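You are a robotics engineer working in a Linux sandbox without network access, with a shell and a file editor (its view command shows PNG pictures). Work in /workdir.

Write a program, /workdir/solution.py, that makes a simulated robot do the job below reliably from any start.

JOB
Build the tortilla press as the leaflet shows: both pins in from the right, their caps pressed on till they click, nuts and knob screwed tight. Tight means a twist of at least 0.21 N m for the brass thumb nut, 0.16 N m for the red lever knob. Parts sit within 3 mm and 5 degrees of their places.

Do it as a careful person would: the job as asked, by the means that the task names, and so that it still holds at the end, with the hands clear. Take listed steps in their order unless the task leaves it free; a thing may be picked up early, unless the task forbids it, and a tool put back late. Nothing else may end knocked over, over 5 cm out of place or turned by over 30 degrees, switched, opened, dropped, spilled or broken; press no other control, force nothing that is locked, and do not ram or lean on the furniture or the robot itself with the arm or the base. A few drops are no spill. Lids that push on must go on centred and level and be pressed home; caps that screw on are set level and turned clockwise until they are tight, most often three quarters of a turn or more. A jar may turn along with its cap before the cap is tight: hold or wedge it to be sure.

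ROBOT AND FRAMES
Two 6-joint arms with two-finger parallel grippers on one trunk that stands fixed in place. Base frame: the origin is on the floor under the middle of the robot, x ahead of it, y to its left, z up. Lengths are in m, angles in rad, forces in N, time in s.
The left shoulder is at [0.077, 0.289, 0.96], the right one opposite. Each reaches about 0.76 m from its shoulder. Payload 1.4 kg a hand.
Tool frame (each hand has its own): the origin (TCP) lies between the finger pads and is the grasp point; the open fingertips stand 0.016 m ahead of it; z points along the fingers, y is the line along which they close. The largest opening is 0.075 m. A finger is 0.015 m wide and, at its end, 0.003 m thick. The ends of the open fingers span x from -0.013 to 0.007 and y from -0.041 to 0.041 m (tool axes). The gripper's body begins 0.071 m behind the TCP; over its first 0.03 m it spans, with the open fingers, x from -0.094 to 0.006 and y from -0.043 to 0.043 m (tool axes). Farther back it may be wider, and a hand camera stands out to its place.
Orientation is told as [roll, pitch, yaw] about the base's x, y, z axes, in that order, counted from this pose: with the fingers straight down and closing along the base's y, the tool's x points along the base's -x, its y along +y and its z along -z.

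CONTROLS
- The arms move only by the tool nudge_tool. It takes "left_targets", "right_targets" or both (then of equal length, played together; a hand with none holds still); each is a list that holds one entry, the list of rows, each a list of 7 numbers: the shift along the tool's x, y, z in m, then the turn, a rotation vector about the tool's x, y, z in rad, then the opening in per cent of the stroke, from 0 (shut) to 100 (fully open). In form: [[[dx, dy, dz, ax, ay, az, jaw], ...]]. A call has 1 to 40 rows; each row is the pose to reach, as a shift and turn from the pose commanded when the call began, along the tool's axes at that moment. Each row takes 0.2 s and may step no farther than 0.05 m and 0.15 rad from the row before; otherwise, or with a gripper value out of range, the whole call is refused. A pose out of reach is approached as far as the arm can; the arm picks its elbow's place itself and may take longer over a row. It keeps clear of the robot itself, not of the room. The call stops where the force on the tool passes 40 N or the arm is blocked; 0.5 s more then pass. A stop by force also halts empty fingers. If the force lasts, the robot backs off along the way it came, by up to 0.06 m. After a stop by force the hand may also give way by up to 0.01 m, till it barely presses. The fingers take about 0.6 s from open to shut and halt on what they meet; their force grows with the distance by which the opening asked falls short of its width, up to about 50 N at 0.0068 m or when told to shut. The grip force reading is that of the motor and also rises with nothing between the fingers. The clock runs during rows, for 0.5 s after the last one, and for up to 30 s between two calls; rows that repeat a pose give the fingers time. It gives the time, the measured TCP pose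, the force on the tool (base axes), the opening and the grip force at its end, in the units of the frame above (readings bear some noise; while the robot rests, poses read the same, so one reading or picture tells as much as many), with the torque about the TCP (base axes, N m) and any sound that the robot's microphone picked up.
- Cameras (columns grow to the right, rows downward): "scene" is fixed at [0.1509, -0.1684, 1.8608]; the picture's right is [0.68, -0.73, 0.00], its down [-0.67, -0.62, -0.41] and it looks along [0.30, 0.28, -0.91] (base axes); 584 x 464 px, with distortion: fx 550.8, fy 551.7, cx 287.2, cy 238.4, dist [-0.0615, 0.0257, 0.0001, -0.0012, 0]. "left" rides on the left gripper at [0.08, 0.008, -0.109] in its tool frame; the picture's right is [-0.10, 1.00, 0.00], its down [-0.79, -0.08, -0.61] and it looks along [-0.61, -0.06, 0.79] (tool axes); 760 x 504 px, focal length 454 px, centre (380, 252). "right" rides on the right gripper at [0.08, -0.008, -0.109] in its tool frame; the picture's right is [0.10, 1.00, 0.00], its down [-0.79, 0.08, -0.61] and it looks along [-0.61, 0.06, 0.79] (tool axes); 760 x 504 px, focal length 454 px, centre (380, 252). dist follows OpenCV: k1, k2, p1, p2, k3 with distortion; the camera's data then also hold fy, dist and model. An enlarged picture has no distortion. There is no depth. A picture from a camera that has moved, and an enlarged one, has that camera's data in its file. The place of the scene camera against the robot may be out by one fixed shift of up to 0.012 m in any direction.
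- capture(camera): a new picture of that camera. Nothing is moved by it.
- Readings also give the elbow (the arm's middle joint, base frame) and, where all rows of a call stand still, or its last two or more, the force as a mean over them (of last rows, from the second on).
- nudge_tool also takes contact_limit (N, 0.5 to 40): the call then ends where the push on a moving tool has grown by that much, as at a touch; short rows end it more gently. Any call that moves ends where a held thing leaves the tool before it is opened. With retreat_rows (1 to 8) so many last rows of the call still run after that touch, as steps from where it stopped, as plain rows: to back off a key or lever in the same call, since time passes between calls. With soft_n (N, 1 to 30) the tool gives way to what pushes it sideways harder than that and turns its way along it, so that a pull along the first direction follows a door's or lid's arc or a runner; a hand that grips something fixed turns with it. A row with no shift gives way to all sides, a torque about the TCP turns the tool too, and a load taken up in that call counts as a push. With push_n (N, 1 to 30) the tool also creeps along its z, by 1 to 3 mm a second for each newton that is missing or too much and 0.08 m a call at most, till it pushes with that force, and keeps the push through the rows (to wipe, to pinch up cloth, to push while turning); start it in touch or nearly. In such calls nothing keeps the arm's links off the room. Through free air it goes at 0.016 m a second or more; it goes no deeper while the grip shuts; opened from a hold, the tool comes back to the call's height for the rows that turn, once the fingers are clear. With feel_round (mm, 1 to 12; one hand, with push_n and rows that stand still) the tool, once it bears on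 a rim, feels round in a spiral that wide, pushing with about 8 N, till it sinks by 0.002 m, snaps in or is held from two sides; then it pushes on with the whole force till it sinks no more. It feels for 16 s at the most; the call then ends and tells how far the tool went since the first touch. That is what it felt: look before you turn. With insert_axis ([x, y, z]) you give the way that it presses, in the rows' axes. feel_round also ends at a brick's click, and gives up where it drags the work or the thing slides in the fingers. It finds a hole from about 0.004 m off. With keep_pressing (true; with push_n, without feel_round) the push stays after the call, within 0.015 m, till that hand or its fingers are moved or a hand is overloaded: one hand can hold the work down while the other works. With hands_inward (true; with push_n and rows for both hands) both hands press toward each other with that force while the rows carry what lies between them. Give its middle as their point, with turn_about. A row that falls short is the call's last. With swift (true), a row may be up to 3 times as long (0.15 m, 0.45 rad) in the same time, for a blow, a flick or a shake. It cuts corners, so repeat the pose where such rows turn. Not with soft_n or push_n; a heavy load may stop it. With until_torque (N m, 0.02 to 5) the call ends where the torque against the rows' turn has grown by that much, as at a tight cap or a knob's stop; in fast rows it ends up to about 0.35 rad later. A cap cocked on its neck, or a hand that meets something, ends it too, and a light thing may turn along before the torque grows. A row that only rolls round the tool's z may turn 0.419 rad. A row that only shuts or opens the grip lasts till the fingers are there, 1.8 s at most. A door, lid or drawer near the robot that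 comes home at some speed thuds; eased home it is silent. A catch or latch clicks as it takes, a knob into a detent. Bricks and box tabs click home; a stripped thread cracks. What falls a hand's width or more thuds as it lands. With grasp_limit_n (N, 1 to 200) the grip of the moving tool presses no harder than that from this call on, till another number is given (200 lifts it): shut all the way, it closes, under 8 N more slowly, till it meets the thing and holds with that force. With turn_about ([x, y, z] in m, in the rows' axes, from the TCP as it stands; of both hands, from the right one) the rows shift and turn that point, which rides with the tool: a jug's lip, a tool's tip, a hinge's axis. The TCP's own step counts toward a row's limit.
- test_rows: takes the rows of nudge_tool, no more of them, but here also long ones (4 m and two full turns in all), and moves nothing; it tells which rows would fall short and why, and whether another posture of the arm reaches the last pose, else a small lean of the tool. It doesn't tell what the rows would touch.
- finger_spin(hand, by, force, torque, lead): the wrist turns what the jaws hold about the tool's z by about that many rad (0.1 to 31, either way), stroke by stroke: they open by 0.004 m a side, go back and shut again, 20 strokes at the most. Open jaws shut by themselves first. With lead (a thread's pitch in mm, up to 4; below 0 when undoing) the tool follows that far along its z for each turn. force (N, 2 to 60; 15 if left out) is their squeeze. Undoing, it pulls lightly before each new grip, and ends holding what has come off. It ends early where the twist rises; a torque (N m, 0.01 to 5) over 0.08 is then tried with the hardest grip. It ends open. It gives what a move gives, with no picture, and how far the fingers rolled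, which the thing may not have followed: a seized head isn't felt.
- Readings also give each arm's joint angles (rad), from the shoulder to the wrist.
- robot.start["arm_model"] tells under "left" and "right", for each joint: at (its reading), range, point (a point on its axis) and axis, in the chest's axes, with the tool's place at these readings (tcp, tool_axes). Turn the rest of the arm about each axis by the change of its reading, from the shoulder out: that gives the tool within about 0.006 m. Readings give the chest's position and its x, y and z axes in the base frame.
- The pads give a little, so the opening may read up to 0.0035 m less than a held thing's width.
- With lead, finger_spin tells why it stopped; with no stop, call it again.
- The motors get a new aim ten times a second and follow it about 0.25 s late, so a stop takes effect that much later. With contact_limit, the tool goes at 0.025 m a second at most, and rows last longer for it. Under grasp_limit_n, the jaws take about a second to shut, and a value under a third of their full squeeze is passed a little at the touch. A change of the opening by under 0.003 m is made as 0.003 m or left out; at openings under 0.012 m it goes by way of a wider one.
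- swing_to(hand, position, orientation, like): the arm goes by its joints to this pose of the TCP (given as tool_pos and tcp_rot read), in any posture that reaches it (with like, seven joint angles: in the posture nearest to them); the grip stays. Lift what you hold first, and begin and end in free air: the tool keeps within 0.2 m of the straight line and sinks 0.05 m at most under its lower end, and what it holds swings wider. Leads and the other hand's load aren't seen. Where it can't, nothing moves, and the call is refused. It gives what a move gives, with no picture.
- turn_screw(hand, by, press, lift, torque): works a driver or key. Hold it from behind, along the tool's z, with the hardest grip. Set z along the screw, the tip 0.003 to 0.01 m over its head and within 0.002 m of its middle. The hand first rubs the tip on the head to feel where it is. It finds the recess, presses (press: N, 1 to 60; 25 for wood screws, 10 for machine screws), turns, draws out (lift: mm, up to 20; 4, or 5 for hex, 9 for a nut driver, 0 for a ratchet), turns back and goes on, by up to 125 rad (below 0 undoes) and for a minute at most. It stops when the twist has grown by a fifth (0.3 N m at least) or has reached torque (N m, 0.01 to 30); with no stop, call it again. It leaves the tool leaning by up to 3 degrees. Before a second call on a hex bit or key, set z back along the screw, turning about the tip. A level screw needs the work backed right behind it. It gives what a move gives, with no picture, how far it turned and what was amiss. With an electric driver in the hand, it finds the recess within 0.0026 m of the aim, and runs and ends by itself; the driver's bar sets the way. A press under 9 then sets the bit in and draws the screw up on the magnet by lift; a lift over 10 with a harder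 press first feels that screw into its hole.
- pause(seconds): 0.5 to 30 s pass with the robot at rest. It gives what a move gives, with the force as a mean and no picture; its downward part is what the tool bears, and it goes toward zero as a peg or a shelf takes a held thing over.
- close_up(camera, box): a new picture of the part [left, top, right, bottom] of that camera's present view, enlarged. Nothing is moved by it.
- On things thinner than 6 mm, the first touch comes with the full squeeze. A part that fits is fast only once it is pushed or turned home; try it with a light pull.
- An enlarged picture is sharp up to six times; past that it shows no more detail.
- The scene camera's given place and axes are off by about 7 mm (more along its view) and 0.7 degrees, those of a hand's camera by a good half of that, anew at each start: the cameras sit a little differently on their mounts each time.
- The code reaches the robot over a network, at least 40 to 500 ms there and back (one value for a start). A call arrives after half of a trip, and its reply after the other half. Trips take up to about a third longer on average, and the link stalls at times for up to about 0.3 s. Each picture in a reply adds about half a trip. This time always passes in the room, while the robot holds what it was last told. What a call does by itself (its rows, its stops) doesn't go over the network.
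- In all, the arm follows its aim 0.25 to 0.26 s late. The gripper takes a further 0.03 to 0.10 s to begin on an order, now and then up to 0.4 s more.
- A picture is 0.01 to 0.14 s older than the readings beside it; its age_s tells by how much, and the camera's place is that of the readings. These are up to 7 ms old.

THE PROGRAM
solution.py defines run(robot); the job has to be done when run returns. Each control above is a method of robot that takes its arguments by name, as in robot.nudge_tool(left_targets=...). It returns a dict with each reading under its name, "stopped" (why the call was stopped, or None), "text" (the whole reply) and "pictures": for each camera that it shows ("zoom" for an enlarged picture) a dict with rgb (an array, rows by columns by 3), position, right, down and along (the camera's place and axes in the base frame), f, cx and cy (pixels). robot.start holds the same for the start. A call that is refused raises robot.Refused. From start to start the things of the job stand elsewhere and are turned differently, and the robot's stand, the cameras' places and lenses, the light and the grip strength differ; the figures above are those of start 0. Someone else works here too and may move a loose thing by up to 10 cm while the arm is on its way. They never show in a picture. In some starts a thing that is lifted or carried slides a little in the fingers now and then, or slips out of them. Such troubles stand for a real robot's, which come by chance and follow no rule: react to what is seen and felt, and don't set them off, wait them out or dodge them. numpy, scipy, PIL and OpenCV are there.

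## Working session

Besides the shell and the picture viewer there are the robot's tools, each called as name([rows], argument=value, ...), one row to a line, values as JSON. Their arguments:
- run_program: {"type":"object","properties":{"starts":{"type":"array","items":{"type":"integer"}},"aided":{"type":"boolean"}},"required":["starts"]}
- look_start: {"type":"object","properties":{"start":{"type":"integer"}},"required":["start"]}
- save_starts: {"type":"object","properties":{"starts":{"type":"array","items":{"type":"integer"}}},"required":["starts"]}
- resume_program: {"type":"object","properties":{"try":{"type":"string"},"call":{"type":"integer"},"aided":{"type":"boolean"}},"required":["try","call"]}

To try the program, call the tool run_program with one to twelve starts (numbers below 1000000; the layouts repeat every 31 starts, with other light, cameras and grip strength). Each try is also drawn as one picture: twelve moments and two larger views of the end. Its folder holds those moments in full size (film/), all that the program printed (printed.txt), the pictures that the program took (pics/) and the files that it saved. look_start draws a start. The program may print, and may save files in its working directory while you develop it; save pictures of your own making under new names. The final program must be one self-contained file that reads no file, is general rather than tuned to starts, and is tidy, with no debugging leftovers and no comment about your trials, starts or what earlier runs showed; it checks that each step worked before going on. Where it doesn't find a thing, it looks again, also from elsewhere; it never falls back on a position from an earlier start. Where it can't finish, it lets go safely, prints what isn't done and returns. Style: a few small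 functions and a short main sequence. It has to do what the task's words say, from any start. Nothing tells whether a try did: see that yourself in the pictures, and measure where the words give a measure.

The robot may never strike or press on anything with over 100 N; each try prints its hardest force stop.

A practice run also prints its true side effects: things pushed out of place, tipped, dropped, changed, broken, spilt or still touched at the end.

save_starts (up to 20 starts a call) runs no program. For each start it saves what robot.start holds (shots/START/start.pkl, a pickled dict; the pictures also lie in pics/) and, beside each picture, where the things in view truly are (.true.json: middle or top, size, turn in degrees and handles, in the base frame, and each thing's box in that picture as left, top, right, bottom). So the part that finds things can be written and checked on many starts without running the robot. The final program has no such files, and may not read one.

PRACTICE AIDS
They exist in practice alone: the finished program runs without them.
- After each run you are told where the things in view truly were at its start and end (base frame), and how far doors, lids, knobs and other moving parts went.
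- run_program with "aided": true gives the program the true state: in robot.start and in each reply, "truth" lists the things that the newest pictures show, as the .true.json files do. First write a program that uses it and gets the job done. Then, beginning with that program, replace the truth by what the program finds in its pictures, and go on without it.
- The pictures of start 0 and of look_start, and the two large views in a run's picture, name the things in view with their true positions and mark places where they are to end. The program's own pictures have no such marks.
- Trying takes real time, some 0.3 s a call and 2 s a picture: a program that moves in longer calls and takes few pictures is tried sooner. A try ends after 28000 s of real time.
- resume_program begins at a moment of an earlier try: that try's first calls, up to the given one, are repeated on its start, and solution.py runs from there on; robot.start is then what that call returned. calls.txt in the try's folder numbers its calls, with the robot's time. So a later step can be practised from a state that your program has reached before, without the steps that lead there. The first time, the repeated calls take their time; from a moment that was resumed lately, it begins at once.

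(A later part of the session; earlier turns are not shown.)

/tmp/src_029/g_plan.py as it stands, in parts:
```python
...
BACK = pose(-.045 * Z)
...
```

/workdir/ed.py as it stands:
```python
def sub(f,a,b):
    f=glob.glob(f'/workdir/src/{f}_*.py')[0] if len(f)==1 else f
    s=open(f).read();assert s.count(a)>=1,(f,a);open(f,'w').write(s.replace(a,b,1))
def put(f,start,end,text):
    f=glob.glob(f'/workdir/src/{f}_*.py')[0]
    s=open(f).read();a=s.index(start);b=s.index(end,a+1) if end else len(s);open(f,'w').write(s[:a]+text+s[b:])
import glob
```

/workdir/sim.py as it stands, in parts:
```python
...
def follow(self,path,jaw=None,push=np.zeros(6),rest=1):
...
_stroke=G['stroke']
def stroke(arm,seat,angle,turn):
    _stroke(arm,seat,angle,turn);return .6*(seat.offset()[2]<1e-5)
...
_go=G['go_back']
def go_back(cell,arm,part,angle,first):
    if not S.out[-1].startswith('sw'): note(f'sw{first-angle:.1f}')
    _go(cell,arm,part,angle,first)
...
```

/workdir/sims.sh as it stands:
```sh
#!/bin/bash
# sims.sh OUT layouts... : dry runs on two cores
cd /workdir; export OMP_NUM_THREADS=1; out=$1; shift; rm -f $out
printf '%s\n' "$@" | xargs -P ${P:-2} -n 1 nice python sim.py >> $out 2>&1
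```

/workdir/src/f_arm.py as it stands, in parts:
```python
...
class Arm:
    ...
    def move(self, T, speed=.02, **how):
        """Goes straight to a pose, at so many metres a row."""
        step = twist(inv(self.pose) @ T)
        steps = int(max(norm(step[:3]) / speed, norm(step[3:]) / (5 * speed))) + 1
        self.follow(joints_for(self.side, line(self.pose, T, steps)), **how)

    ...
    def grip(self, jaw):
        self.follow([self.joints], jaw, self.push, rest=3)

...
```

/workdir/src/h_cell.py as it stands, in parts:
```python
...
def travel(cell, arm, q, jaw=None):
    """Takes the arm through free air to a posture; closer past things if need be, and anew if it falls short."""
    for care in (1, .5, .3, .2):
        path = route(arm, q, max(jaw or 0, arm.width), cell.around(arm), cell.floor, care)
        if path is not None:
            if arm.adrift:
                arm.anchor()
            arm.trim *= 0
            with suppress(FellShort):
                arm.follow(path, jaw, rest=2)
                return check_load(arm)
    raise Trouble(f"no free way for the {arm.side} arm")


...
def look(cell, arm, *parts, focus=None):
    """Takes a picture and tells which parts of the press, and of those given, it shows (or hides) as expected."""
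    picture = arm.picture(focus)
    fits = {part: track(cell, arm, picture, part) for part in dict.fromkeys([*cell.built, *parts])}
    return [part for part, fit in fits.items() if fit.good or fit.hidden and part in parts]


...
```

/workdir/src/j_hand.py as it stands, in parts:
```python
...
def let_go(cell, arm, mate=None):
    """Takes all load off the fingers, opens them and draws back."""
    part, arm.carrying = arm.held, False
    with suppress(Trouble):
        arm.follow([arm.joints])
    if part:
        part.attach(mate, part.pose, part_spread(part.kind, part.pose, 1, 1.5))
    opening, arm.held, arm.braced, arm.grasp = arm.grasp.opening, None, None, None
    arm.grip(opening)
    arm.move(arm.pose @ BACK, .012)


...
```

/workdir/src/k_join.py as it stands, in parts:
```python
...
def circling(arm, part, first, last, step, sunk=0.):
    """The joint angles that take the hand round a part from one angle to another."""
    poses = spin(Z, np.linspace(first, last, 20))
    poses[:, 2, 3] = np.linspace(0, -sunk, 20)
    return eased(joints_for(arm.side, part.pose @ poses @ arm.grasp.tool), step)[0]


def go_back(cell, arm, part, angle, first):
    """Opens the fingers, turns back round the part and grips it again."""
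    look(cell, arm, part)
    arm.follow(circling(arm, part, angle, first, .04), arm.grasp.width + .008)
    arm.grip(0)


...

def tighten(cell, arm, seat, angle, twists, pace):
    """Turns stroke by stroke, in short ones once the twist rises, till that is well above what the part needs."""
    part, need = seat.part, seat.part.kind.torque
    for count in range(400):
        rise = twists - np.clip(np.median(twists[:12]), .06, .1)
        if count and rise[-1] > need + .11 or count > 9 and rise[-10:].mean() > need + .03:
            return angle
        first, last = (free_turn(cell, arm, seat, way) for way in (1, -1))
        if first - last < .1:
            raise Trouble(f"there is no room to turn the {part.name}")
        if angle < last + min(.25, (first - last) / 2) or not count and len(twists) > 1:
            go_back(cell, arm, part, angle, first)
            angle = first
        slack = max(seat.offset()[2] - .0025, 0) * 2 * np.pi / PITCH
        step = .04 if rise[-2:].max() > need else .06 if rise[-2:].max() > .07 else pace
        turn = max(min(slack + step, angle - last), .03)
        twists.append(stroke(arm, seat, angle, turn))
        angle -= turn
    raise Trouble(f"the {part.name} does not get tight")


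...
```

```bash
cd /workdir; pkill -f sim.py; python - <<'E'
from ed import *
put('k','def go_back','def stroke','''def go_back(cell, arm, part, angle, goal):
    """Opens the fingers a little and turns them round the part."""
    look(cell, arm, part)
    arm.follow(circling(arm, part, angle, goal, .04), arm.grasp.width + .008)


''')
sub('k','''            go_back(cell, arm, part, angle, first)
            angle = first''','''            go_back(cell, arm, part, angle, first)
            arm.grip(0)
            angle = first''')
sub('k','''twists, pace)
    let_go(cell, arm)''','''twists, pace)
    go_back(cell, arm, seat.part, angle, 0)
    let_go(cell, arm)''')
sub('j','''    arm.move(arm.pose @ BACK, .012)''','''    with suppress(FellShort):
        arm.move(arm.pose @ BACK, .012)''')
E
nohup ./sims.sh /tmp/s1 5 0 6 7 4 9 10 11 12 13 14 15 > /dev/null 2>&1 &
cat src/a_geom.py | sed -n 20,200p; sed -n 1,128p src/c_shape.py
```

```text
TABLE, BOARD = .74, .748
PITCH, THREAD = .00125, .0065
RANDOM = np.random.default_rng(0)


class Trouble(Exception):
    """A step did not work out."""


class FellShort(Trouble):
    """An arm could not reach as far as it was told."""


# ---------------------------------------------------------------- poses

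def norm(v):
    return np.linalg.norm(v, axis=-1)


def dot(a, b):
    return (a * b).sum(-1, keepdims=True)


def unit(v):
    return v / np.maximum(norm(v), 1e-12)[..., None]


def wrap(angle):
    return (angle + np.pi) % (2 * np.pi) - np.pi


def pose(shift=(0, 0, 0), turn=(0, 0, 0)):
    T = np.eye(4)
    T[:3, :3] = cv2.Rodrigues(np.array(turn, float))[0]
    T[:3, 3] = shift
    return T


def frame(origin, y, z):
    """The pose at origin with this z axis and, as nearly as may be, this y axis."""
    z = unit(np.array(z, float))
    x = unit(np.cross(y, z))
    T = np.tile(np.eye(4), x.shape[:-1] + (1, 1))
    T[..., :3, :] = np.stack(np.broadcast_arrays(x, np.cross(z, x), z, origin), axis=-1)
    return T


def spin(axis, angles, about=(0, 0, 0)):
    """The turn about an axis through a point, for each of the angles."""
    K = np.zeros((4, 4))
    K[:3] = np.c_[np.cross(np.eye(3), axis), np.cross(about, axis)]
    angles = np.asarray(angles)[..., None, None]
    return np.eye(4) + np.sin(angles) * K + (1 - np.cos(angles)) * (K @ K)


def inv(T):
    return np.linalg.inv(T)


def place(T, points):
    points = np.asarray(points)
    return points @ T[..., :3, :3].swapaxes(-1, -2) + (T[..., None, :3, 3] if points.ndim > 1 else T[..., :3, 3])


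def twist(T):
    return np.r_[T[:3, 3], Rotation.from_matrix(T[:3, :3]).as_rotvec()]


def nudged(T, change):
    return T @ pose(change[:3], change[3:])


def line(A, B, steps):
    return np.array([nudged(A, twist(inv(A) @ B) * k / steps) for k in range(1, steps + 1)])


def adjoint(T):
    R = T[:3, :3]
    return np.block([[R, np.cross(np.eye(3), T[:3, 3]) @ R], [0 * R, R]])


def spread(shift, turn):
    """The covariance of a pose, from standard deviations in mm and degrees."""
    return np.diag(np.r_[np.broadcast_to(shift, 3) * MM, np.broadcast_to(turn, 3) * DEG] ** 2)


DOWN = frame([0, 0, 0], Y, -Z)


# ---------------------------------------------------------------- shapes, their outlines and what they hide

class Shape:
    """Boxes (low, high, bevel), rods (axis, end, lengths, radii, bevel), other convex solids (corners),
    rims of holes or drawn rings (axis, middle, radius, facing) and plain edges (from, to), all in mm.
    The fault is how far off an edge may seem to lie."""

    def __init__(self, boxes=(), rods=(), hulls=(), rings=(), edges=(), grain=8, fault=.15):
        solids = [list(product(*zip(low, high))) for low, high, _ in boxes]
        solids += [rod_corners(*rod[:4]) for rod in rods] + list(hulls)
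        solids = [ConvexHull(np.array(corners) * MM) for corners in solids]
        self.solids = [solid.points for solid in solids]
        self.planes = [np.unique(solid.equations.round(7), axis=0) for solid in solids]
        self.slack = [(.3 * part[-1] + .3) * MM for part in (*boxes, *rods)] + [-MM] * len(hulls)
        self.corners = np.concatenate(self.solids + [np.array(ends) * MM for ends in edges])
        self.middle = (self.corners.min(0) + self.corners.max(0)) / 2
        self.radius, self.fault = norm(self.corners - self.middle).max(), fault * MM
        self.skin = np.concatenate([surface(solid, grain * MM) for solid in solids] or [self.corners])
        rows = [row for box in boxes for row in box_edges(*box)] + [row for rod in rods for row in rod_edges(*rod)]
        rows += [circle(k, middle, r, [facing, 0], [facing, 0]) for k, middle, r, facing in rings]
        rows += [flank(*np.array(ends), 0, 0, 1) for ends in edges]
        if rows:
            self.at, self.along, self.n1, self.n2, self.bevel, self.flank = map(np.concatenate, zip(*rows))
            self.row = np.repeat(np.arange(len(rows)), [len(row[0]) for row in rows])
            self.weight = np.bincount(self.row)[self.row] ** -.7

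    def outline(self, eye):
        """Points, directions, weights and numbers of the edges that show to the eye; short edges tell the most."""
        view = unit(eye - self.at)
        faces = (dot(self.n1, view) > .04).astype(int) + (dot(self.n2, view) > .04)
        across, out = unit(np.cross(self.along, view)), unit(self.n1 + self.n2)
        way = np.where(faces == 2, out, across * np.sign(dot(across, out)))
        keep = (faces == 1) | (faces == 2) & (abs(dot(self.n1, self.n2) - .75) > .249)
        toward, (slope, rest) = np.cross(across, self.along), np.split(self.n1[:, :2], 2, axis=1)
        share = -slope * dot(self.along, view) / (dot(toward, view) + 1e-9)
        rim = slope * self.along + share * toward + np.sqrt(abs(rest ** 2 - share ** 2)) * self.flank * across
        keep = np.where(self.flank, abs(share) < rest, keep)[:, 0]
        at, along = self.at + np.where(self.flank, rim, way) * self.bevel, np.where(self.flank, np.cross(rim, view), self.along)
        return at[keep], along[keep], self.weight[keep], self.row[keep]

    def hides(self, points, eye):
        """Which of the points lie behind this shape."""
        hidden = np.zeros(len(points), bool)
        for planes, slack in zip(self.planes, self.slack):
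            a = planes[:, :3] @ points.T + planes[:, 3:] + slack
            b = planes[:, :3] @ eye[:, None] + planes[:, 3:] + slack
            t = a / (a - b + 1e-12)
            hidden |= np.where(a > b, t, 0).max(0, initial=0) < np.where(a < b, t, 1).min(0, initial=1)
        return hidden

    def distance(self, points):
        """About how far each point lies outside the shape."""
        return np.min([(planes[:, :3] @ points.T + planes[:, 3:]).max(0) for planes in self.planes], axis=0)


def surface(solid, step):
    points = []
    for corners in solid.points[solid.simplices]:
        n = int(norm(corners - np.roll(corners, 1, 0)).max() / step * 1.5) + 1
        shares = np.array([(i, j, n - i - j) for i in range(n + 1) for j in range(n + 1 - i)]) / n
        points.append(shares @ corners)
    points = np.concatenate([solid.points, *points])
    return points[np.unique(np.round(points / step), axis=0, return_index=True)[1]]


def rod_corners(k, end, lengths, radii):
    profile = np.outer(np.r_[0, lengths], np.eye(3)[k]) + np.outer(radii, np.eye(3)[k - 1])
    return place(spin(np.eye(3)[k], np.arange(16) * np.pi / 8), profile).reshape(-1, 3) + end


def stations(low, high, step=3):
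    n = max(3, round((high - low) / step))
    return low + (np.arange(n) + .5) * (high - low) / n


def edge_row(at, along, n1, n2, bevel, side=0):
    """Points on the axis of an edge's rounding, and the faces that meet there."""
    vectors = [np.broadcast_to(v, at.shape) for v in (along, n1, n2)]
    return [at * MM, *vectors, np.ones((len(at), 1)) * bevel * MM, np.full((len(at), 1), side)]


def flank(a, b, first, last, side):
    """One side of the outline of a cone between two points, with its first and last radius."""
    slope, rest = normal = unit(np.array([first - last, norm(b - a)]))
    shares = stations(0, norm(b - a) / rest, 1.5)[:, None] * rest / norm(b - a)
    radii = (first + (last - first) * shares) / rest
    return edge_row(a + (b - a) * shares - unit(b - a) * slope * radii, unit(b - a), [*normal, 0], X, radii, side)


def box_edges(low, high, bevel):
    ends = np.array([low, high], float) + [[bevel], [-bevel]]
    for k, a, b in np.ndindex(3, 2, 2):
        along, u, v = np.roll(np.eye(3), -k, axis=0)
        at = np.outer(stations(*ends[:, k]), along) + ends[a] * u + ends[b] * v
        yield edge_row(at, along, u * (2 * a - 1), v * (2 * b - 1), bevel)


def circle(k, middle, r, first, second, bevel=0):
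    """A round edge between two faces, whose normals are given along the axis and away from it."""
    axis, u, v = np.roll(np.eye(3), -k, axis=0)
    angles = stations(0, 2 * np.pi, min(3 / r, .2))
    radial = np.outer(np.cos(angles), u) + np.outer(np.sin(angles), v)
    n1, n2 = (along * axis + away * radial for along, away in (first, second))
    return edge_row(middle + radial * r - (n1 + n2) / (1 + dot(n1, n2)) * bevel, np.cross(axis, radial), n1, n2, bevel)


def rod_edges(k, end, lengths, radii, bevel):
    lengths, radii = np.broadcast_arrays(np.r_[0, lengths], radii)
    middles = end + np.outer(lengths, np.eye(3)[k])
    normals = unit(np.r_[[[-1, 0]], np.c_[-np.diff(radii), np.diff(lengths)], [[1, 0]]])
    return ([circle(k, *corner, bevel) for corner in zip(middles, radii, normals, normals[1:])]
            + [flank(*cone, side) for cone in zip(middles, middles[1:], radii, radii[1:]) for side in BOTH])


def finger(s):
    tip, waist, root = (list(product((front, 6.5), (0, s * thick), [z]))
                        for z, front, thick in ((15, -5.5, 1.9), (-13.5, -30, 6.5), (-52, -65, 22)))
    shape = Shape(hulls=[tip + waist, waist + root, list(product((-96, 7), (0, s * 22), (-72, -52)))], grain=6)
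    shape.skin = shape.skin[RANDOM.random(len(shape.skin)) < .035 / norm(shape.skin - TIP * Z + 1e-9) - .1]
    return shape


def finger_edges(s):
    back = [(6.36, s * 1.89, 13), (6.52, s * 6.46, -13.46), (6.88, s * 22.13, -51.69)]
    return Shape(edges=[back[:2], back[1:], [(-6.12, s * -.85, 13.07), (-51.03, s * 1.78, -36.92)]])
```

```bash
cd /workdir; awk 'length>125{print FILENAME":"FNR": "length}' src/*.py | wc -l; awk 'length>125{print substr(FILENAME,5,1)":"FNR": "$0}' src/*.py; python -m pyflakes --version 2>&1 | head -1; cat /tmp/s1 | cut -c1-700
```

```text
24
c:39:         at, along = self.at + np.where(self.flank, rim, way) * self.bevel, np.where(self.flank, np.cross(rim, view), self.along)
d:40:             yield Grasp(tool, width * MM, cost + .12 / touch + 1.5 * np.exp(-bite / 4) + 4 * norm(site[:2, 3] - kind.centre[:2]))
d:88:            BRASS, .05, [((0, 0, 14), Y, 27.4)], [np.eye(4), lying(13.4), lying(20.2, 180)], entry=22, turns=ROUND, torque=.21)
e:58:             self.ridges = np.argwhere((power > 40) & ((power == cv2.dilate(power, np.ones((1, 3)))) | (power == cv2.dilate(power, np.ones((3, 1))))))
e:79:             rays = np.c_[(np.c_[columns - k * np.sin(angles), rows + k * np.cos(angles)] - self.centre) / self.f, 1 + 0 * rows] @ self.camera[:3, :3].T
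e:80:             ends.append(self.camera[:2, 3] + rays[:, :2] * ((heights - self.camera[2, 3]) / np.minimum(rays[:, 2], -.01))[:, None])
e:137:         """What edges found at these offsets tell, allowing for a bias along each stretch and for faults of the whole model."""
e:138:         at, rows, faults, rates, trust, found = (a[trust > 0] for a in (self.at, self.rows, self.faults, self.rates, trust, found))
e:243:     members = members[picture.paint_score(picture.project(place(to_camera @ poses(members), core[:6])), kind.paint) > .15][:10000]
e:249:             moves[:20] = np.stack([np.cos(best[:, 2]), np.sin(best[:, 2]), 0 * best[:, 2]], 1)[..., None] * RANDOM.normal(size=(20, len(best), 1, 1)) * kind.shape.radius / 4
f:73:         self.not_at, self.cradled = ([*self.not_at, self.middle], self.cradled and not self.strayed) if mistaken else ([], False)
f:91:     DOUBTS = np.array([[22, 14, 10, 28, 28, 55], [.5, .4, .6, 3, 5, 3], [.7, .3, .3, 1.5, 1.5, 1], [1.2, 1.2, 1.5, 3, 3, 3]]) * 1e-3
f:224:             self.read(self.robot.swing_to(hand=self.side, position=T[:3, 3].tolist(), like=list(self.reply[self.side + "_joint angles"]),
g:163:     merit = steep * -toward[:, 2] - abs(far / distance - 1) - .5 * norm((q - arm.joints) * SWEEP) - 3 * (toward @ across) ** 2
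h:35:         """The parts that lie still, the cradles, the robot's trunk and the zone behind the press where the leaflet stands."""
i:40:     return lambda xy: np.all([(abs(xy - middle[:2]) < reach).all(1)] + [norm(xy - at[:2]) > .025 for at in part.not_at + twins], axis=0)
i:77:         if part.strayed and cell.base.known and count % 3 == 1 and search_press(cell, sweep(cell, arm, *cell.origin[:2]), part):
j:47:     """The legs of the cheapest way to bring a part to a goal, by up to two resting places, as if some parts were not there."""
j:58:         plans += [(cost, [first, last]) for cost, rest in rests for first in legs(starts, rest) for last in legs(rest, goals)]
j:217:         put_down(cell, fetch(cell, other, lambda: plan_fetch(cell, other, places_aside(cell, cell.arms, other, cell.passage))))
k:66:         return [Station(arm, self.part.kind, self.way(height), cell.obstacles(self.part, *ignored), BOARD + .003, grasps, self.force)
k:174:     stations = seat.stations(cell, arms, max(seat.offset()[2], 0), HEAD_GRASPS if seat.part.kind is LONG_PIN else None, *ignored)
k:282:     if abs(arm.width - arm.grasp.width + .001) > .004 or norm(arm.force) > 15 or arm.miss(tool_pose(arm.side, arm.target)) > .012:
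l:51:     """Joins a part to the press; after any trouble, frees the hands, finds the press again and starts over, ever more differently."""
python3.13: No module named pyflakes
```

```bash
cd /workdir; ls; cat /tmp/s1 2>/dev/null | tail -60; ps aux | grep -E "sim|python" | head; wc -l src/*.py
```

```text
build.py
chock.py
cmds.py
cp.py
dev.py
e1.py
e2.py
e3.py
e4.py
e5.py
e6.py
ed.py
endpose.py
exp_a.py
exp_b.py
exp_c.py
exp_d.py
exp_e.py
exp_f.py
exp_fine.py
exp_survey.py
g_.py
guardS.pkl
lib.py
mont.py
old
ov.py
params.json
pics
runs
shots
show.py
sim.py
sims.sh
solution.py
src
start0
sum.sh
t1.py
t2.py
t3.py
t_.py
tfind.py
tfind2.py
tguard.py
tguard2.py
tguard3.py
tl.py
tp.sh
tpaint.py
tpaint2.py
tplan.py
tpress.py
tr.sh
ttrack.py
agent     3514  0.0  0.1   5260  4240 ?        S    21:04   0:00 /bin/bash ./sims.sh /tmp/s1 5 0 6 7 4 9 10 11 12 13 14 15
agent     3521  0.0  0.0   3528  2412 ?        S    21:04   0:00 xargs -P 2 -n 1 nice python sim.py
agent     3563  0.0  0.0   4320  2656 ?        S    21:06   0:00 grep -E sim|python
   107 src/a_geom.py
    67 src/b_kin.py
   146 src/c_shape.py
    97 src/d_parts.py
   261 src/e_view.py
   226 src/f_arm.py
   174 src/g_plan.py
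   141 src/h_cell.py
   175 src/i_find.py
   233 src/j_hand.py
   342 src/k_join.py
    82 src/l_main.py
  2051 total
```

```bash
cd /workdir; cat src/a_geom.py src/b_kin.py src/c_shape.py src/d_parts.py
```

```text
"""Builds the tortilla press with two soft arms, guided by the cameras on their hands.

Models of the parts are fitted to the edges in each picture. One Kalman filter holds the poses of the
parts together with the errors of the arms and cameras. Grasps, regrasps and paths are planned on it.
"""
from contextlib import suppress
from functools import cache, partial
from itertools import product

import cv2
import numpy as np
from scipy.linalg import block_diag
from scipy.spatial import ConvexHull
from scipy.spatial.distance import cdist
from scipy.spatial.transform import Rotation

X, Y, Z = np.eye(3)
MM, DEG = .001, np.pi / 180
BOTH = (-1, 1)
TABLE, BOARD = .74, .748
PITCH, THREAD = .00125, .0065
RANDOM = np.random.default_rng(0)


class Trouble(Exception):
    """A step did not work out."""


class FellShort(Trouble):
    """An arm could not reach as far as it was told."""


# ---------------------------------------------------------------- poses

def norm(v):
    return np.linalg.norm(v, axis=-1)


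def dot(a, b):
    return (a * b).sum(-1, keepdims=True)


def unit(v):
    return v / np.maximum(norm(v), 1e-12)[..., None]


def wrap(angle):
    return (angle + np.pi) % (2 * np.pi) - np.pi


def pose(shift=(0, 0, 0), turn=(0, 0, 0)):
    T = np.eye(4)
    T[:3, :3] = cv2.Rodrigues(np.array(turn, float))[0]
    T[:3, 3] = shift
    return T


def frame(origin, y, z):
    """The pose at origin with this z axis and, as nearly as may be, this y axis."""
    z = unit(np.array(z, float))
    x = unit(np.cross(y, z))
    T = np.tile(np.eye(4), x.shape[:-1] + (1, 1))
    T[..., :3, :] = np.stack(np.broadcast_arrays(x, np.cross(z, x), z, origin), axis=-1)
    return T


def spin(axis, angles, about=(0, 0, 0)):
    """The turn about an axis through a point, for each of the angles."""
    K = np.zeros((4, 4))
    K[:3] = np.c_[np.cross(np.eye(3), axis), np.cross(about, axis)]
    angles = np.asarray(angles)[..., None, None]
    return np.eye(4) + np.sin(angles) * K + (1 - np.cos(angles)) * (K @ K)


def inv(T):
    return np.linalg.inv(T)


def place(T, points):
    points = np.asarray(points)
    return points @ T[..., :3, :3].swapaxes(-1, -2) + (T[..., None, :3, 3] if points.ndim > 1 else T[..., :3, 3])


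def twist(T):
    return np.r_[T[:3, 3], Rotation.from_matrix(T[:3, :3]).as_rotvec()]


def nudged(T, change):
    return T @ pose(change[:3], change[3:])


def line(A, B, steps):
    return np.array([nudged(A, twist(inv(A) @ B) * k / steps) for k in range(1, steps + 1)])


def adjoint(T):
    R = T[:3, :3]
    return np.block([[R, np.cross(np.eye(3), T[:3, 3]) @ R], [0 * R, R]])


def spread(shift, turn):
    """The covariance of a pose, from standard deviations in mm and degrees."""
    return np.diag(np.r_[np.broadcast_to(shift, 3) * MM, np.broadcast_to(turn, 3) * DEG] ** 2)


DOWN = frame([0, 0, 0], Y, -Z)


# ---------------------------------------------------------------- arm kinematics
# Joint angles count from the posture with the upper arm upright and the tool straight down.

SHOULDER = {"left": np.array([.06, .3, .96]), "right": np.array([.06, -.3, .96])}
MOUNT = {"left": pose([.08, .008, -.109], [-.49679, -.54725, 1.60224]),
         "right": pose([.08, -.008, -.109], [-.53427, -.48408, 1.41584])}
POINTS = np.array([[0, 0, 0], [.02, 0, 0], [.02, 0, .264], [.265, 0, .324], [.265, 0, .25], [.265, 0, .2147]])
AXES = np.array([Z, Y, Y, Y, X, Z])
LIMITS = np.array([[-2.5, 2.5], [-1.536, 2.059], [-1.08, 1.483], [-3.107, -.035], [-1.536, 1.536], [-2.059, 2.059]])
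TOOL = pose([.221, 0, .0837]) @ DOWN
WRIST = place(inv(TOOL), POINTS[4])
MASSES = [0, 1.2, .9, .45, .4, .7]
CENTRES = np.array([[0, 0, 0], [.02, 0, .13], [.14, 0, .31], [.28, 0, .29], [.265, 0, .24], [.265, 0, .17]])
STIFFNESS = np.array([370, 370, 370, 14, 14, 13.])
FRICTION = np.array([.7, 1.5, 1, 5, 3.5, 3.5]) * 1e-3


def links(side, q):
    """The motion of each of the six links away from the rest posture."""
    chain = [pose(SHOULDER[side])]
    for j in range(6):
        chain.append(chain[-1] @ spin(AXES[j], q[..., j], POINTS[j]))
    return chain[1:]


def tool_pose(side, q):
    return links(side, q)[5] @ TOOL


def joint_twists(side, q):
    """For each joint, how it moves the tool: shift at the base's origin, then turn."""
    chain = links(side, q)
    axes = np.stack([T[..., :3, :3] @ axis for T, axis in zip(chain, AXES)], axis=-2)
    points = np.stack([place(T, point) for T, point in zip(chain, POINTS)], axis=-2)
    return np.concatenate([np.cross(points, axes), axes], axis=-1)


def wrench(point, force):
    return np.concatenate(np.broadcast_arrays(force, np.cross(point, force)), axis=-1)


def own_torques(side, q):
    """The torque that the arm's own weight puts on each joint."""
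    weights = [wrench(place(T, c), -9.81 * m * Z) for T, c, m in zip(links(side, q), CENTRES, MASSES)]
    return (joint_twists(side, q) * np.cumsum(weights[::-1], axis=0)[::-1]).sum(1)


def joints_for(side, T):
    """The elbow-up joint angles for tool poses; those out of reach give a stretched elbow."""
    x, y, z = np.moveaxis(place(T, WRIST) - SHOULDER[side], -1, 0)
    q1 = np.arctan2(y, x)
    R = spin(Z, -q1) @ T @ DOWN
    pitch = np.arctan2(R[..., 0, 2], R[..., 2, 2])
    r, h = np.hypot(x, y) - .02 + .074 * np.sin(pitch), z + .074 * np.cos(pitch)
    upper, fore = .264, np.hypot(.245, .06)
    bend = np.arccos(np.clip((r * r + h * h - upper ** 2 - fore ** 2) / (2 * upper * fore), -1, 1))
    q2 = np.arctan2(r, h) - np.arctan2(fore * np.sin(bend), upper + fore * np.cos(bend))
    q3 = bend - np.arctan2(.245, .06)
    q5, q6 = -np.arcsin(np.clip(R[..., 1, 2], -1, 1)), np.arctan2(R[..., 1, 0], R[..., 1, 1])
    return np.stack([q1, q2, q3, wrap(pitch - q2 - q3), q5, q6], axis=-1)


def room(q):
    """How far the joints stay from the nearest limit."""
    return np.minimum(q - LIMITS[:, 0], LIMITS[:, 1] - q).min(-1)


# ---------------------------------------------------------------- shapes, their outlines and what they hide

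class Shape:
    """Boxes (low, high, bevel), rods (axis, end, lengths, radii, bevel), other convex solids (corners),
    rims of holes or drawn rings (axis, middle, radius, facing) and plain edges (from, to), all in mm.
    The fault is how far off an edge may seem to lie."""

    def __init__(self, boxes=(), rods=(), hulls=(), rings=(), edges=(), grain=8, fault=.15):
        solids = [list(product(*zip(low, high))) for low, high, _ in boxes]
        solids += [rod_corners(*rod[:4]) for rod in rods] + list(hulls)
        solids = [ConvexHull(np.array(corners) * MM) for corners in solids]
        self.solids = [solid.points for solid in solids]
        self.planes = [np.unique(solid.equations.round(7), axis=0) for solid in solids]
        self.slack = [(.3 * part[-1] + .3) * MM for part in (*boxes, *rods)] + [-MM] * len(hulls)
        self.corners = np.concatenate(self.solids + [np.array(ends) * MM for ends in edges])
        self.middle = (self.corners.min(0) + self.corners.max(0)) / 2
        self.radius, self.fault = norm(self.corners - self.middle).max(), fault * MM
        self.skin = np.concatenate([surface(solid, grain * MM) for solid in solids] or [self.corners])
        rows = [row for box in boxes for row in box_edges(*box)] + [row for rod in rods for row in rod_edges(*rod)]
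        rows += [circle(k, middle, r, [facing, 0], [facing, 0]) for k, middle, r, facing in rings]
        rows += [flank(*np.array(ends), 0, 0, 1) for ends in edges]
        if rows:
            self.at, self.along, self.n1, self.n2, self.bevel, self.flank = map(np.concatenate, zip(*rows))
            self.row = np.repeat(np.arange(len(rows)), [len(row[0]) for row in rows])
            self.weight = np.bincount(self.row)[self.row] ** -.7

    def outline(self, eye):
        """Points, directions, weights and numbers of the edges that show to the eye; short edges tell the most."""
        view = unit(eye - self.at)
        faces = (dot(self.n1, view) > .04).astype(int) + (dot(self.n2, view) > .04)
        across, out = unit(np.cross(self.along, view)), unit(self.n1 + self.n2)
        way = np.where(faces == 2, out, across * np.sign(dot(across, out)))
        keep = (faces == 1) | (faces == 2) & (abs(dot(self.n1, self.n2) - .75) > .249)
        toward, (slope, rest) = np.cross(across, self.along), np.split(self.n1[:, :2], 2, axis=1)
        share = -slope * dot(self.along, view) / (dot(toward, view) + 1e-9)
        rim = slope * self.along + share * toward + np.sqrt(abs(rest ** 2 - share ** 2)) * self.flank * across
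        keep = np.where(self.flank, abs(share) < rest, keep)[:, 0]
        at, along = self.at + np.where(self.flank, rim, way) * self.bevel, np.where(self.flank, np.cross(rim, view), self.along)
        return at[keep], along[keep], self.weight[keep], self.row[keep]

    def hides(self, points, eye):
        """Which of the points lie behind this shape."""
        hidden = np.zeros(len(points), bool)
        for planes, slack in zip(self.planes, self.slack):
            a = planes[:, :3] @ points.T + planes[:, 3:] + slack
            b = planes[:, :3] @ eye[:, None] + planes[:, 3:] + slack
            t = a / (a - b + 1e-12)
            hidden |= np.where(a > b, t, 0).max(0, initial=0) < np.where(a < b, t, 1).min(0, initial=1)
        return hidden

    def distance(self, points):
        """About how far each point lies outside the shape."""
        return np.min([(planes[:, :3] @ points.T + planes[:, 3:]).max(0) for planes in self.planes], axis=0)


def surface(solid, step):
    points = []
    for corners in solid.points[solid.simplices]:
        n = int(norm(corners - np.roll(corners, 1, 0)).max() / step * 1.5) + 1
        shares = np.array([(i, j, n - i - j) for i in range(n + 1) for j in range(n + 1 - i)]) / n
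        points.append(shares @ corners)
    points = np.concatenate([solid.points, *points])
    return points[np.unique(np.round(points / step), axis=0, return_index=True)[1]]


def rod_corners(k, end, lengths, radii):
    profile = np.outer(np.r_[0, lengths], np.eye(3)[k]) + np.outer(radii, np.eye(3)[k - 1])
    return place(spin(np.eye(3)[k], np.arange(16) * np.pi / 8), profile).reshape(-1, 3) + end


def stations(low, high, step=3):
    n = max(3, round((high - low) / step))
    return low + (np.arange(n) + .5) * (high - low) / n


def edge_row(at, along, n1, n2, bevel, side=0):
    """Points on the axis of an edge's rounding, and the faces that meet there."""
    vectors = [np.broadcast_to(v, at.shape) for v in (along, n1, n2)]
    return [at * MM, *vectors, np.ones((len(at), 1)) * bevel * MM, np.full((len(at), 1), side)]


def flank(a, b, first, last, side):
    """One side of the outline of a cone between two points, with its first and last radius."""
    slope, rest = normal = unit(np.array([first - last, norm(b - a)]))
    shares = stations(0, norm(b - a) / rest, 1.5)[:, None] * rest / norm(b - a)
    radii = (first + (last - first) * shares) / rest
    return edge_row(a + (b - a) * shares - unit(b - a) * slope * radii, unit(b - a), [*normal, 0], X, radii, side)


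def box_edges(low, high, bevel):
    ends = np.array([low, high], float) + [[bevel], [-bevel]]
    for k, a, b in np.ndindex(3, 2, 2):
        along, u, v = np.roll(np.eye(3), -k, axis=0)
        at = np.outer(stations(*ends[:, k]), along) + ends[a] * u + ends[b] * v
        yield edge_row(at, along, u * (2 * a - 1), v * (2 * b - 1), bevel)


def circle(k, middle, r, first, second, bevel=0):
    """A round edge between two faces, whose normals are given along the axis and away from it."""
    axis, u, v = np.roll(np.eye(3), -k, axis=0)
    angles = stations(0, 2 * np.pi, min(3 / r, .2))
    radial = np.outer(np.cos(angles), u) + np.outer(np.sin(angles), v)
    n1, n2 = (along * axis + away * radial for along, away in (first, second))
    return edge_row(middle + radial * r - (n1 + n2) / (1 + dot(n1, n2)) * bevel, np.cross(axis, radial), n1, n2, bevel)


def rod_edges(k, end, lengths, radii, bevel):
    lengths, radii = np.broadcast_arrays(np.r_[0, lengths], radii)
    middles = end + np.outer(lengths, np.eye(3)[k])
    normals = unit(np.r_[[[-1, 0]], np.c_[-np.diff(radii), np.diff(lengths)], [[1, 0]]])
    return ([circle(k, *corner, bevel) for corner in zip(middles, radii, normals, normals[1:])]
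            + [flank(*cone, side) for cone in zip(middles, middles[1:], radii, radii[1:]) for side in BOTH])


def finger(s):
    tip, waist, root = (list(product((front, 6.5), (0, s * thick), [z]))
                        for z, front, thick in ((15, -5.5, 1.9), (-13.5, -30, 6.5), (-52, -65, 22)))
    shape = Shape(hulls=[tip + waist, waist + root, list(product((-96, 7), (0, s * 22), (-72, -52)))], grain=6)
    shape.skin = shape.skin[RANDOM.random(len(shape.skin)) < .035 / norm(shape.skin - TIP * Z + 1e-9) - .1]
    return shape


def finger_edges(s):
    back = [(6.36, s * 1.89, 13), (6.52, s * 6.46, -13.46), (6.88, s * 22.13, -51.69)]
    return Shape(edges=[back[:2], back[1:], [(-6.12, s * -.85, 13.07), (-51.03, s * 1.78, -36.92)]])


TIP = .015
FINGER, FINGER_EDGES = ({s: make(s) for s in BOTH} for make in (finger, finger_edges))
PALM = Shape([((-96, -48, -90), (7, 48, -71), 0)], [(2, (-44, 0, -200), 112, 31, 0)], grain=18)
LENS = Shape([((64, -24, -126), (96, 24, -93), 0)], grain=14,
             hulls=[[*product((-20,), (-12, 12), (-175, -135)), *product((80,), (-18, 18), (-130, -108))]])
LIMBS = {1: Shape(rods=[(2, (20, 0, -30), 335, 48, 0), (1, (20, -70, 264), 140, 48, 0)], grain=35),
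         2: Shape(hulls=[[*rod_corners(0, (-20, 0, 264), 40, 46), *rod_corners(0, (265, 0, 324), 40, 42)]], grain=35),
         3: Shape([((230, -42, 215), (305, 42, 360), 0)], [(0, (300, 0, 255), 55, 36, 0)], grain=30)}


def hand_solids(T, width):
    return [(LENS, T), (PALM, T)] + [(FINGER[s], T @ pose(s * width / 2 * Y)) for s in BOTH]


def arm_solids(side, q, width):
    chain = links(side, q)
    return hand_solids(chain[5] @ TOOL, width) + [(shape, chain[j]) for j, shape in LIMBS.items()]


# ---------------------------------------------------------------- the parts
# Sizes in mm. Each part goes into its place along its own -z; on the press, x points to the hinge, y to the left.

class Kind:
    def __init__(self, shape, paint, mass=0., sites=(), rests=(np.eye(4),), falls=(), entry=0, lead=(0, 0, 0),
                 turns=1, two_ways=False, torque=0.):
        """A site is a point to grip, the axis to close along, the width there and an extra cost. Rests are the ways in
        which the part lies, falls those that it may take when dropped. The entry is how far from its place it first
        meets its mate, and the lead where. It looks the same in so many turns about z."""
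        self.shape, self.paint, self.mass, self.rests, self.falls = shape, paint, mass, rests, falls
        self.entry, self.lead, self.is_round = entry * MM, np.array(lead) * MM, turns == ROUND
        self.two_ways, self.torque = two_ways, torque
        self.likes = spin(Z, np.arange(turns) * 2 * np.pi / turns)
        cloud = RANDOM.uniform(shape.corners.min(0), shape.corners.max(0), (6000, 3))
        inside = cloud[shape.distance(cloud) < 0]
        self.centre = inside.mean(0) * [not self.is_round, not self.is_round, 1]
        self.core = inside[shape.distance(inside) < -.0015][:40]
        self.grasps = [grasp for site in sites for grasp in grasps_at(self, *site)]


class Grasp:
    def __init__(self, tool, width, cost=0., play=.016):
        self.tool, self.width, self.cost = tool, width, cost
        self.opening = min(width + play, .075)


def grasps_at(kind, point, axis, width, cost=0):
    """Tool poses in the part's frame, for each lean of the fingers and each depth of their bite."""
    site = frame(np.array(point) * MM, axis, np.cross(axis, X) if axis[2] else Z)
    patch = place(site, list(product(np.linspace(-.012, .012, 9) * (not kind.is_round), [0], np.linspace(-.012, .012, 25))))
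    patch = patch[kind.shape.distance(patch + axis * (width / 2 - 2) * MM) < 0]
    leans = [*range(15, 150, 15), *[37, 52, 67] * (kind.torque > 0)] if kind.is_round else range(-60, 75, 15)
    for lean, flip, bite in product(leans, (0, np.pi), (0, 4, 7, 11, 15)):
        tool = site @ spin(Y, lean * DEG) @ spin(Z, flip) @ DOWN @ pose((bite * MM - TIP) * Z)
        x, _, z = place(inv(tool), patch).T
        touch = np.mean((z < TIP - MM) & (x < .0055) & (x > .9 * (z - TIP) - .0045))
        hand = np.concatenate([place(T, shape.skin) for shape, T in hand_solids(tool, (width + 8) * MM)])
        if touch > .12 and kind.shape.distance(hand).min() > .0015:
            yield Grasp(tool, width * MM, cost + .12 / touch + 1.5 * np.exp(-bite / 4) + 4 * norm(site[:2, 3] - kind.centre[:2]))


def lying(height, tilt=90, axis=Y):
    return pose([0, 0, height * MM], axis * tilt * DEG)


def pin(length, mass, site):
    shape = Shape(rods=[(2, (0, 0, 0), 15.8, 9.3, .6), (2, (0, 0, -length), (4, length + 1), (2.3, 3.9, 3.9), 0)], fault=.7)
    return Kind(shape, STEEL, mass, [site], [lying(9.3, 90 - 5.4 / length / DEG)],
                entry=length, lead=(0, 0, -length), turns=ROUND, two_ways=True)


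ROUND = 24
DARK, LIGHT, STEEL, RED, BRASS = (.55, .42), (.47, .8), (.1, .12), (1.35, .18), (.35, 1.4)
BASE = Kind(Shape(
    [((-132, -85, 0), (111.8, 85, 30.3), 2), ((107.4, -63, 29), (114.9, 63, 41.8), .5),
     ((83.2, 62, 29), (114.9, 85, 54), .5), ((83.2, -85, 29), (114.9, -62, 54), .5)],
    [(2, (-110, 68 * s, 29), 34.5, 3.9, 0) for s in BOTH],
    rings=[(1, (95, y * s, 42.1), 4.6, out * s) for s in BOTH for y, out in ((85, 1), (62, -1))]
    + [(2, (-110, 68 * s, 64.2), 3, 1) for s in BOTH] + [(2, (0, 0, 30.3), 70, 1)]), DARK)
PLATE = Kind(Shape(
    [((-79.5, -80, 0), (80.1, 80, 22), 1.5), ((-75.1, -20, 19), (65.4, 20, 39.8), 1.5),
     ((77, -61.1, 2.7), (88, 61.1, 20.7), .3)],
    [(1, (95, -61.1, 12.1), 122.2, 11.5, .3)] + [(2, (x, 0, 39), 12.2, 3.85, 0) for x in (12.1, 40.1)],
    rings=[(1, (95, 61.1 * s, 12.1), 4.4, s) for s in BOTH] + [(2, (x, 0, 52.2), 2.8, 1) for x in (12.1, 40.1)]),
    DARK, .45, [((8, 0, 31), Y, 40), ((26.1, 0, 47), X, 35.7, 5)], entry=23, lead=(95, 0, 0))
BLOCK = Kind(Shape([((-27, -18, 0), (27, 18, 21.7), .5)], rings=[(2, (14 * s, 0, 21.7), 4.7, 1) for s in BOTH]),
             LIGHT, .03, [((0, 0, 11), Y, 36), ((0, 0, 11), X, 54)], falls=[lying(18, 90, X), lying(27)],
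             entry=12.4, turns=2)
FORK = Kind(Shape(
    [((-20, -85, 0), (20, 85, 12), .5), ((4.7, -17, 11), (17.8, 17, 61.8), .5),
     ((-17.8, 15.8, 11), (17.8, 30, 93.2), .5), ((-17.8, -30, 11), (17.8, -15.8, 93.2), .5)],
    rings=[(1, (0, y * s, 75.5), 4.6, out * s) for s in BOTH for y, out in ((30, 1), (15.8, -1))]
    + [(2, (0, 68 * s, 12), 4.7, 1) for s in BOTH]),
    LIGHT, .12, [((0, 0, 80), Y, 60)] + [((0, 23 * s, 80), X, 35.6) for s in BOTH],
    falls=[lying(20, 91.5 * s) for s in BOTH], entry=34, two_ways=True)
LEVER = Kind(Shape(
    [((7.8, -14.8, -12.1), (249.6, 14.8, 12.1), 1.5)],
    [(1, (0, -14.8, 0), 29.6, 12.9, .3), (2, (228.7, 0, 11), 14.5, 3.9, 0)],
    rings=[(1, (0, 14.8 * s, 0), 4.5, s) for s in BOTH] + [(2, (228.7, 0, 26.2), 3, 1)]),
    DARK, .12, [((x, 0, 0), Y, 29.6) for x in (120, 85, 155)] + [((85, 0, 0), s * Z, 24.2) for s in BOTH],
    [lying(12.5, 0)], [lying(14.8, 90 * s, X) for s in BOTH], entry=31, two_ways=True)
LONG_PIN, SHORT_PIN = pin(184.7, .1, ((0, 0, -60), Y, 7.8)), pin(74.5, .06, ((0, 0, 8), Y, 18.6))
CAP = Kind(Shape(rods=[(2, (0, 0, 0), (19.1, 22.1), (9, 9, 5.9), 0)], rings=[(2, (0, 0, 0), 4.2, -1)]),
           RED, .005, [((0, 0, 11), Y, 18)], [lying(9), np.eye(4)], entry=12, turns=ROUND, two_ways=True)
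NUT = Kind(Shape(rods=[(2, (0, 0, 0), 9, 8.9, .3), (2, (0, 0, 8), 12.2, 13.8, .3)],
                 rings=[(2, (0, 0, 20.2), 4.2, 1), (2, (0, 0, 0), 4.2, -1)], fault=.3),
           BRASS, .05, [((0, 0, 14), Y, 27.4)], [np.eye(4), lying(13.4), lying(20.2, 180)], entry=22, turns=ROUND, torque=.21)
KNOB = Kind(Shape(rods=[(2, (0, 0, 0), 17, 10, .3), (2, (0, 0, 15), (6, 20, 26), (10, 17, 17, 11), 0)],
                  rings=[(2, (0, 0, 0), 4.2, -1)]),
            RED, .03, [((0, 0, 27), Y, 34)], [lying(18.8, 95), np.eye(4)], entry=14, turns=ROUND, torque=.16)

KNOB_STEM = RANDOM.permutation(rod_corners(2, (0, 0, 2), 6, 7)) * MM
KNOB.core[::2] = KNOB_STEM[:20]
HEAD_GRASPS = SHORT_PIN.grasps
CRADLES = {kind: Shape(rods=[(2, (0, 0, z - 5), 10, 9, 0) for z in at])
           for kind, at in ((LONG_PIN, (-12, -160)), (SHORT_PIN, (-12, -55)), (CAP, (10,)))}
```

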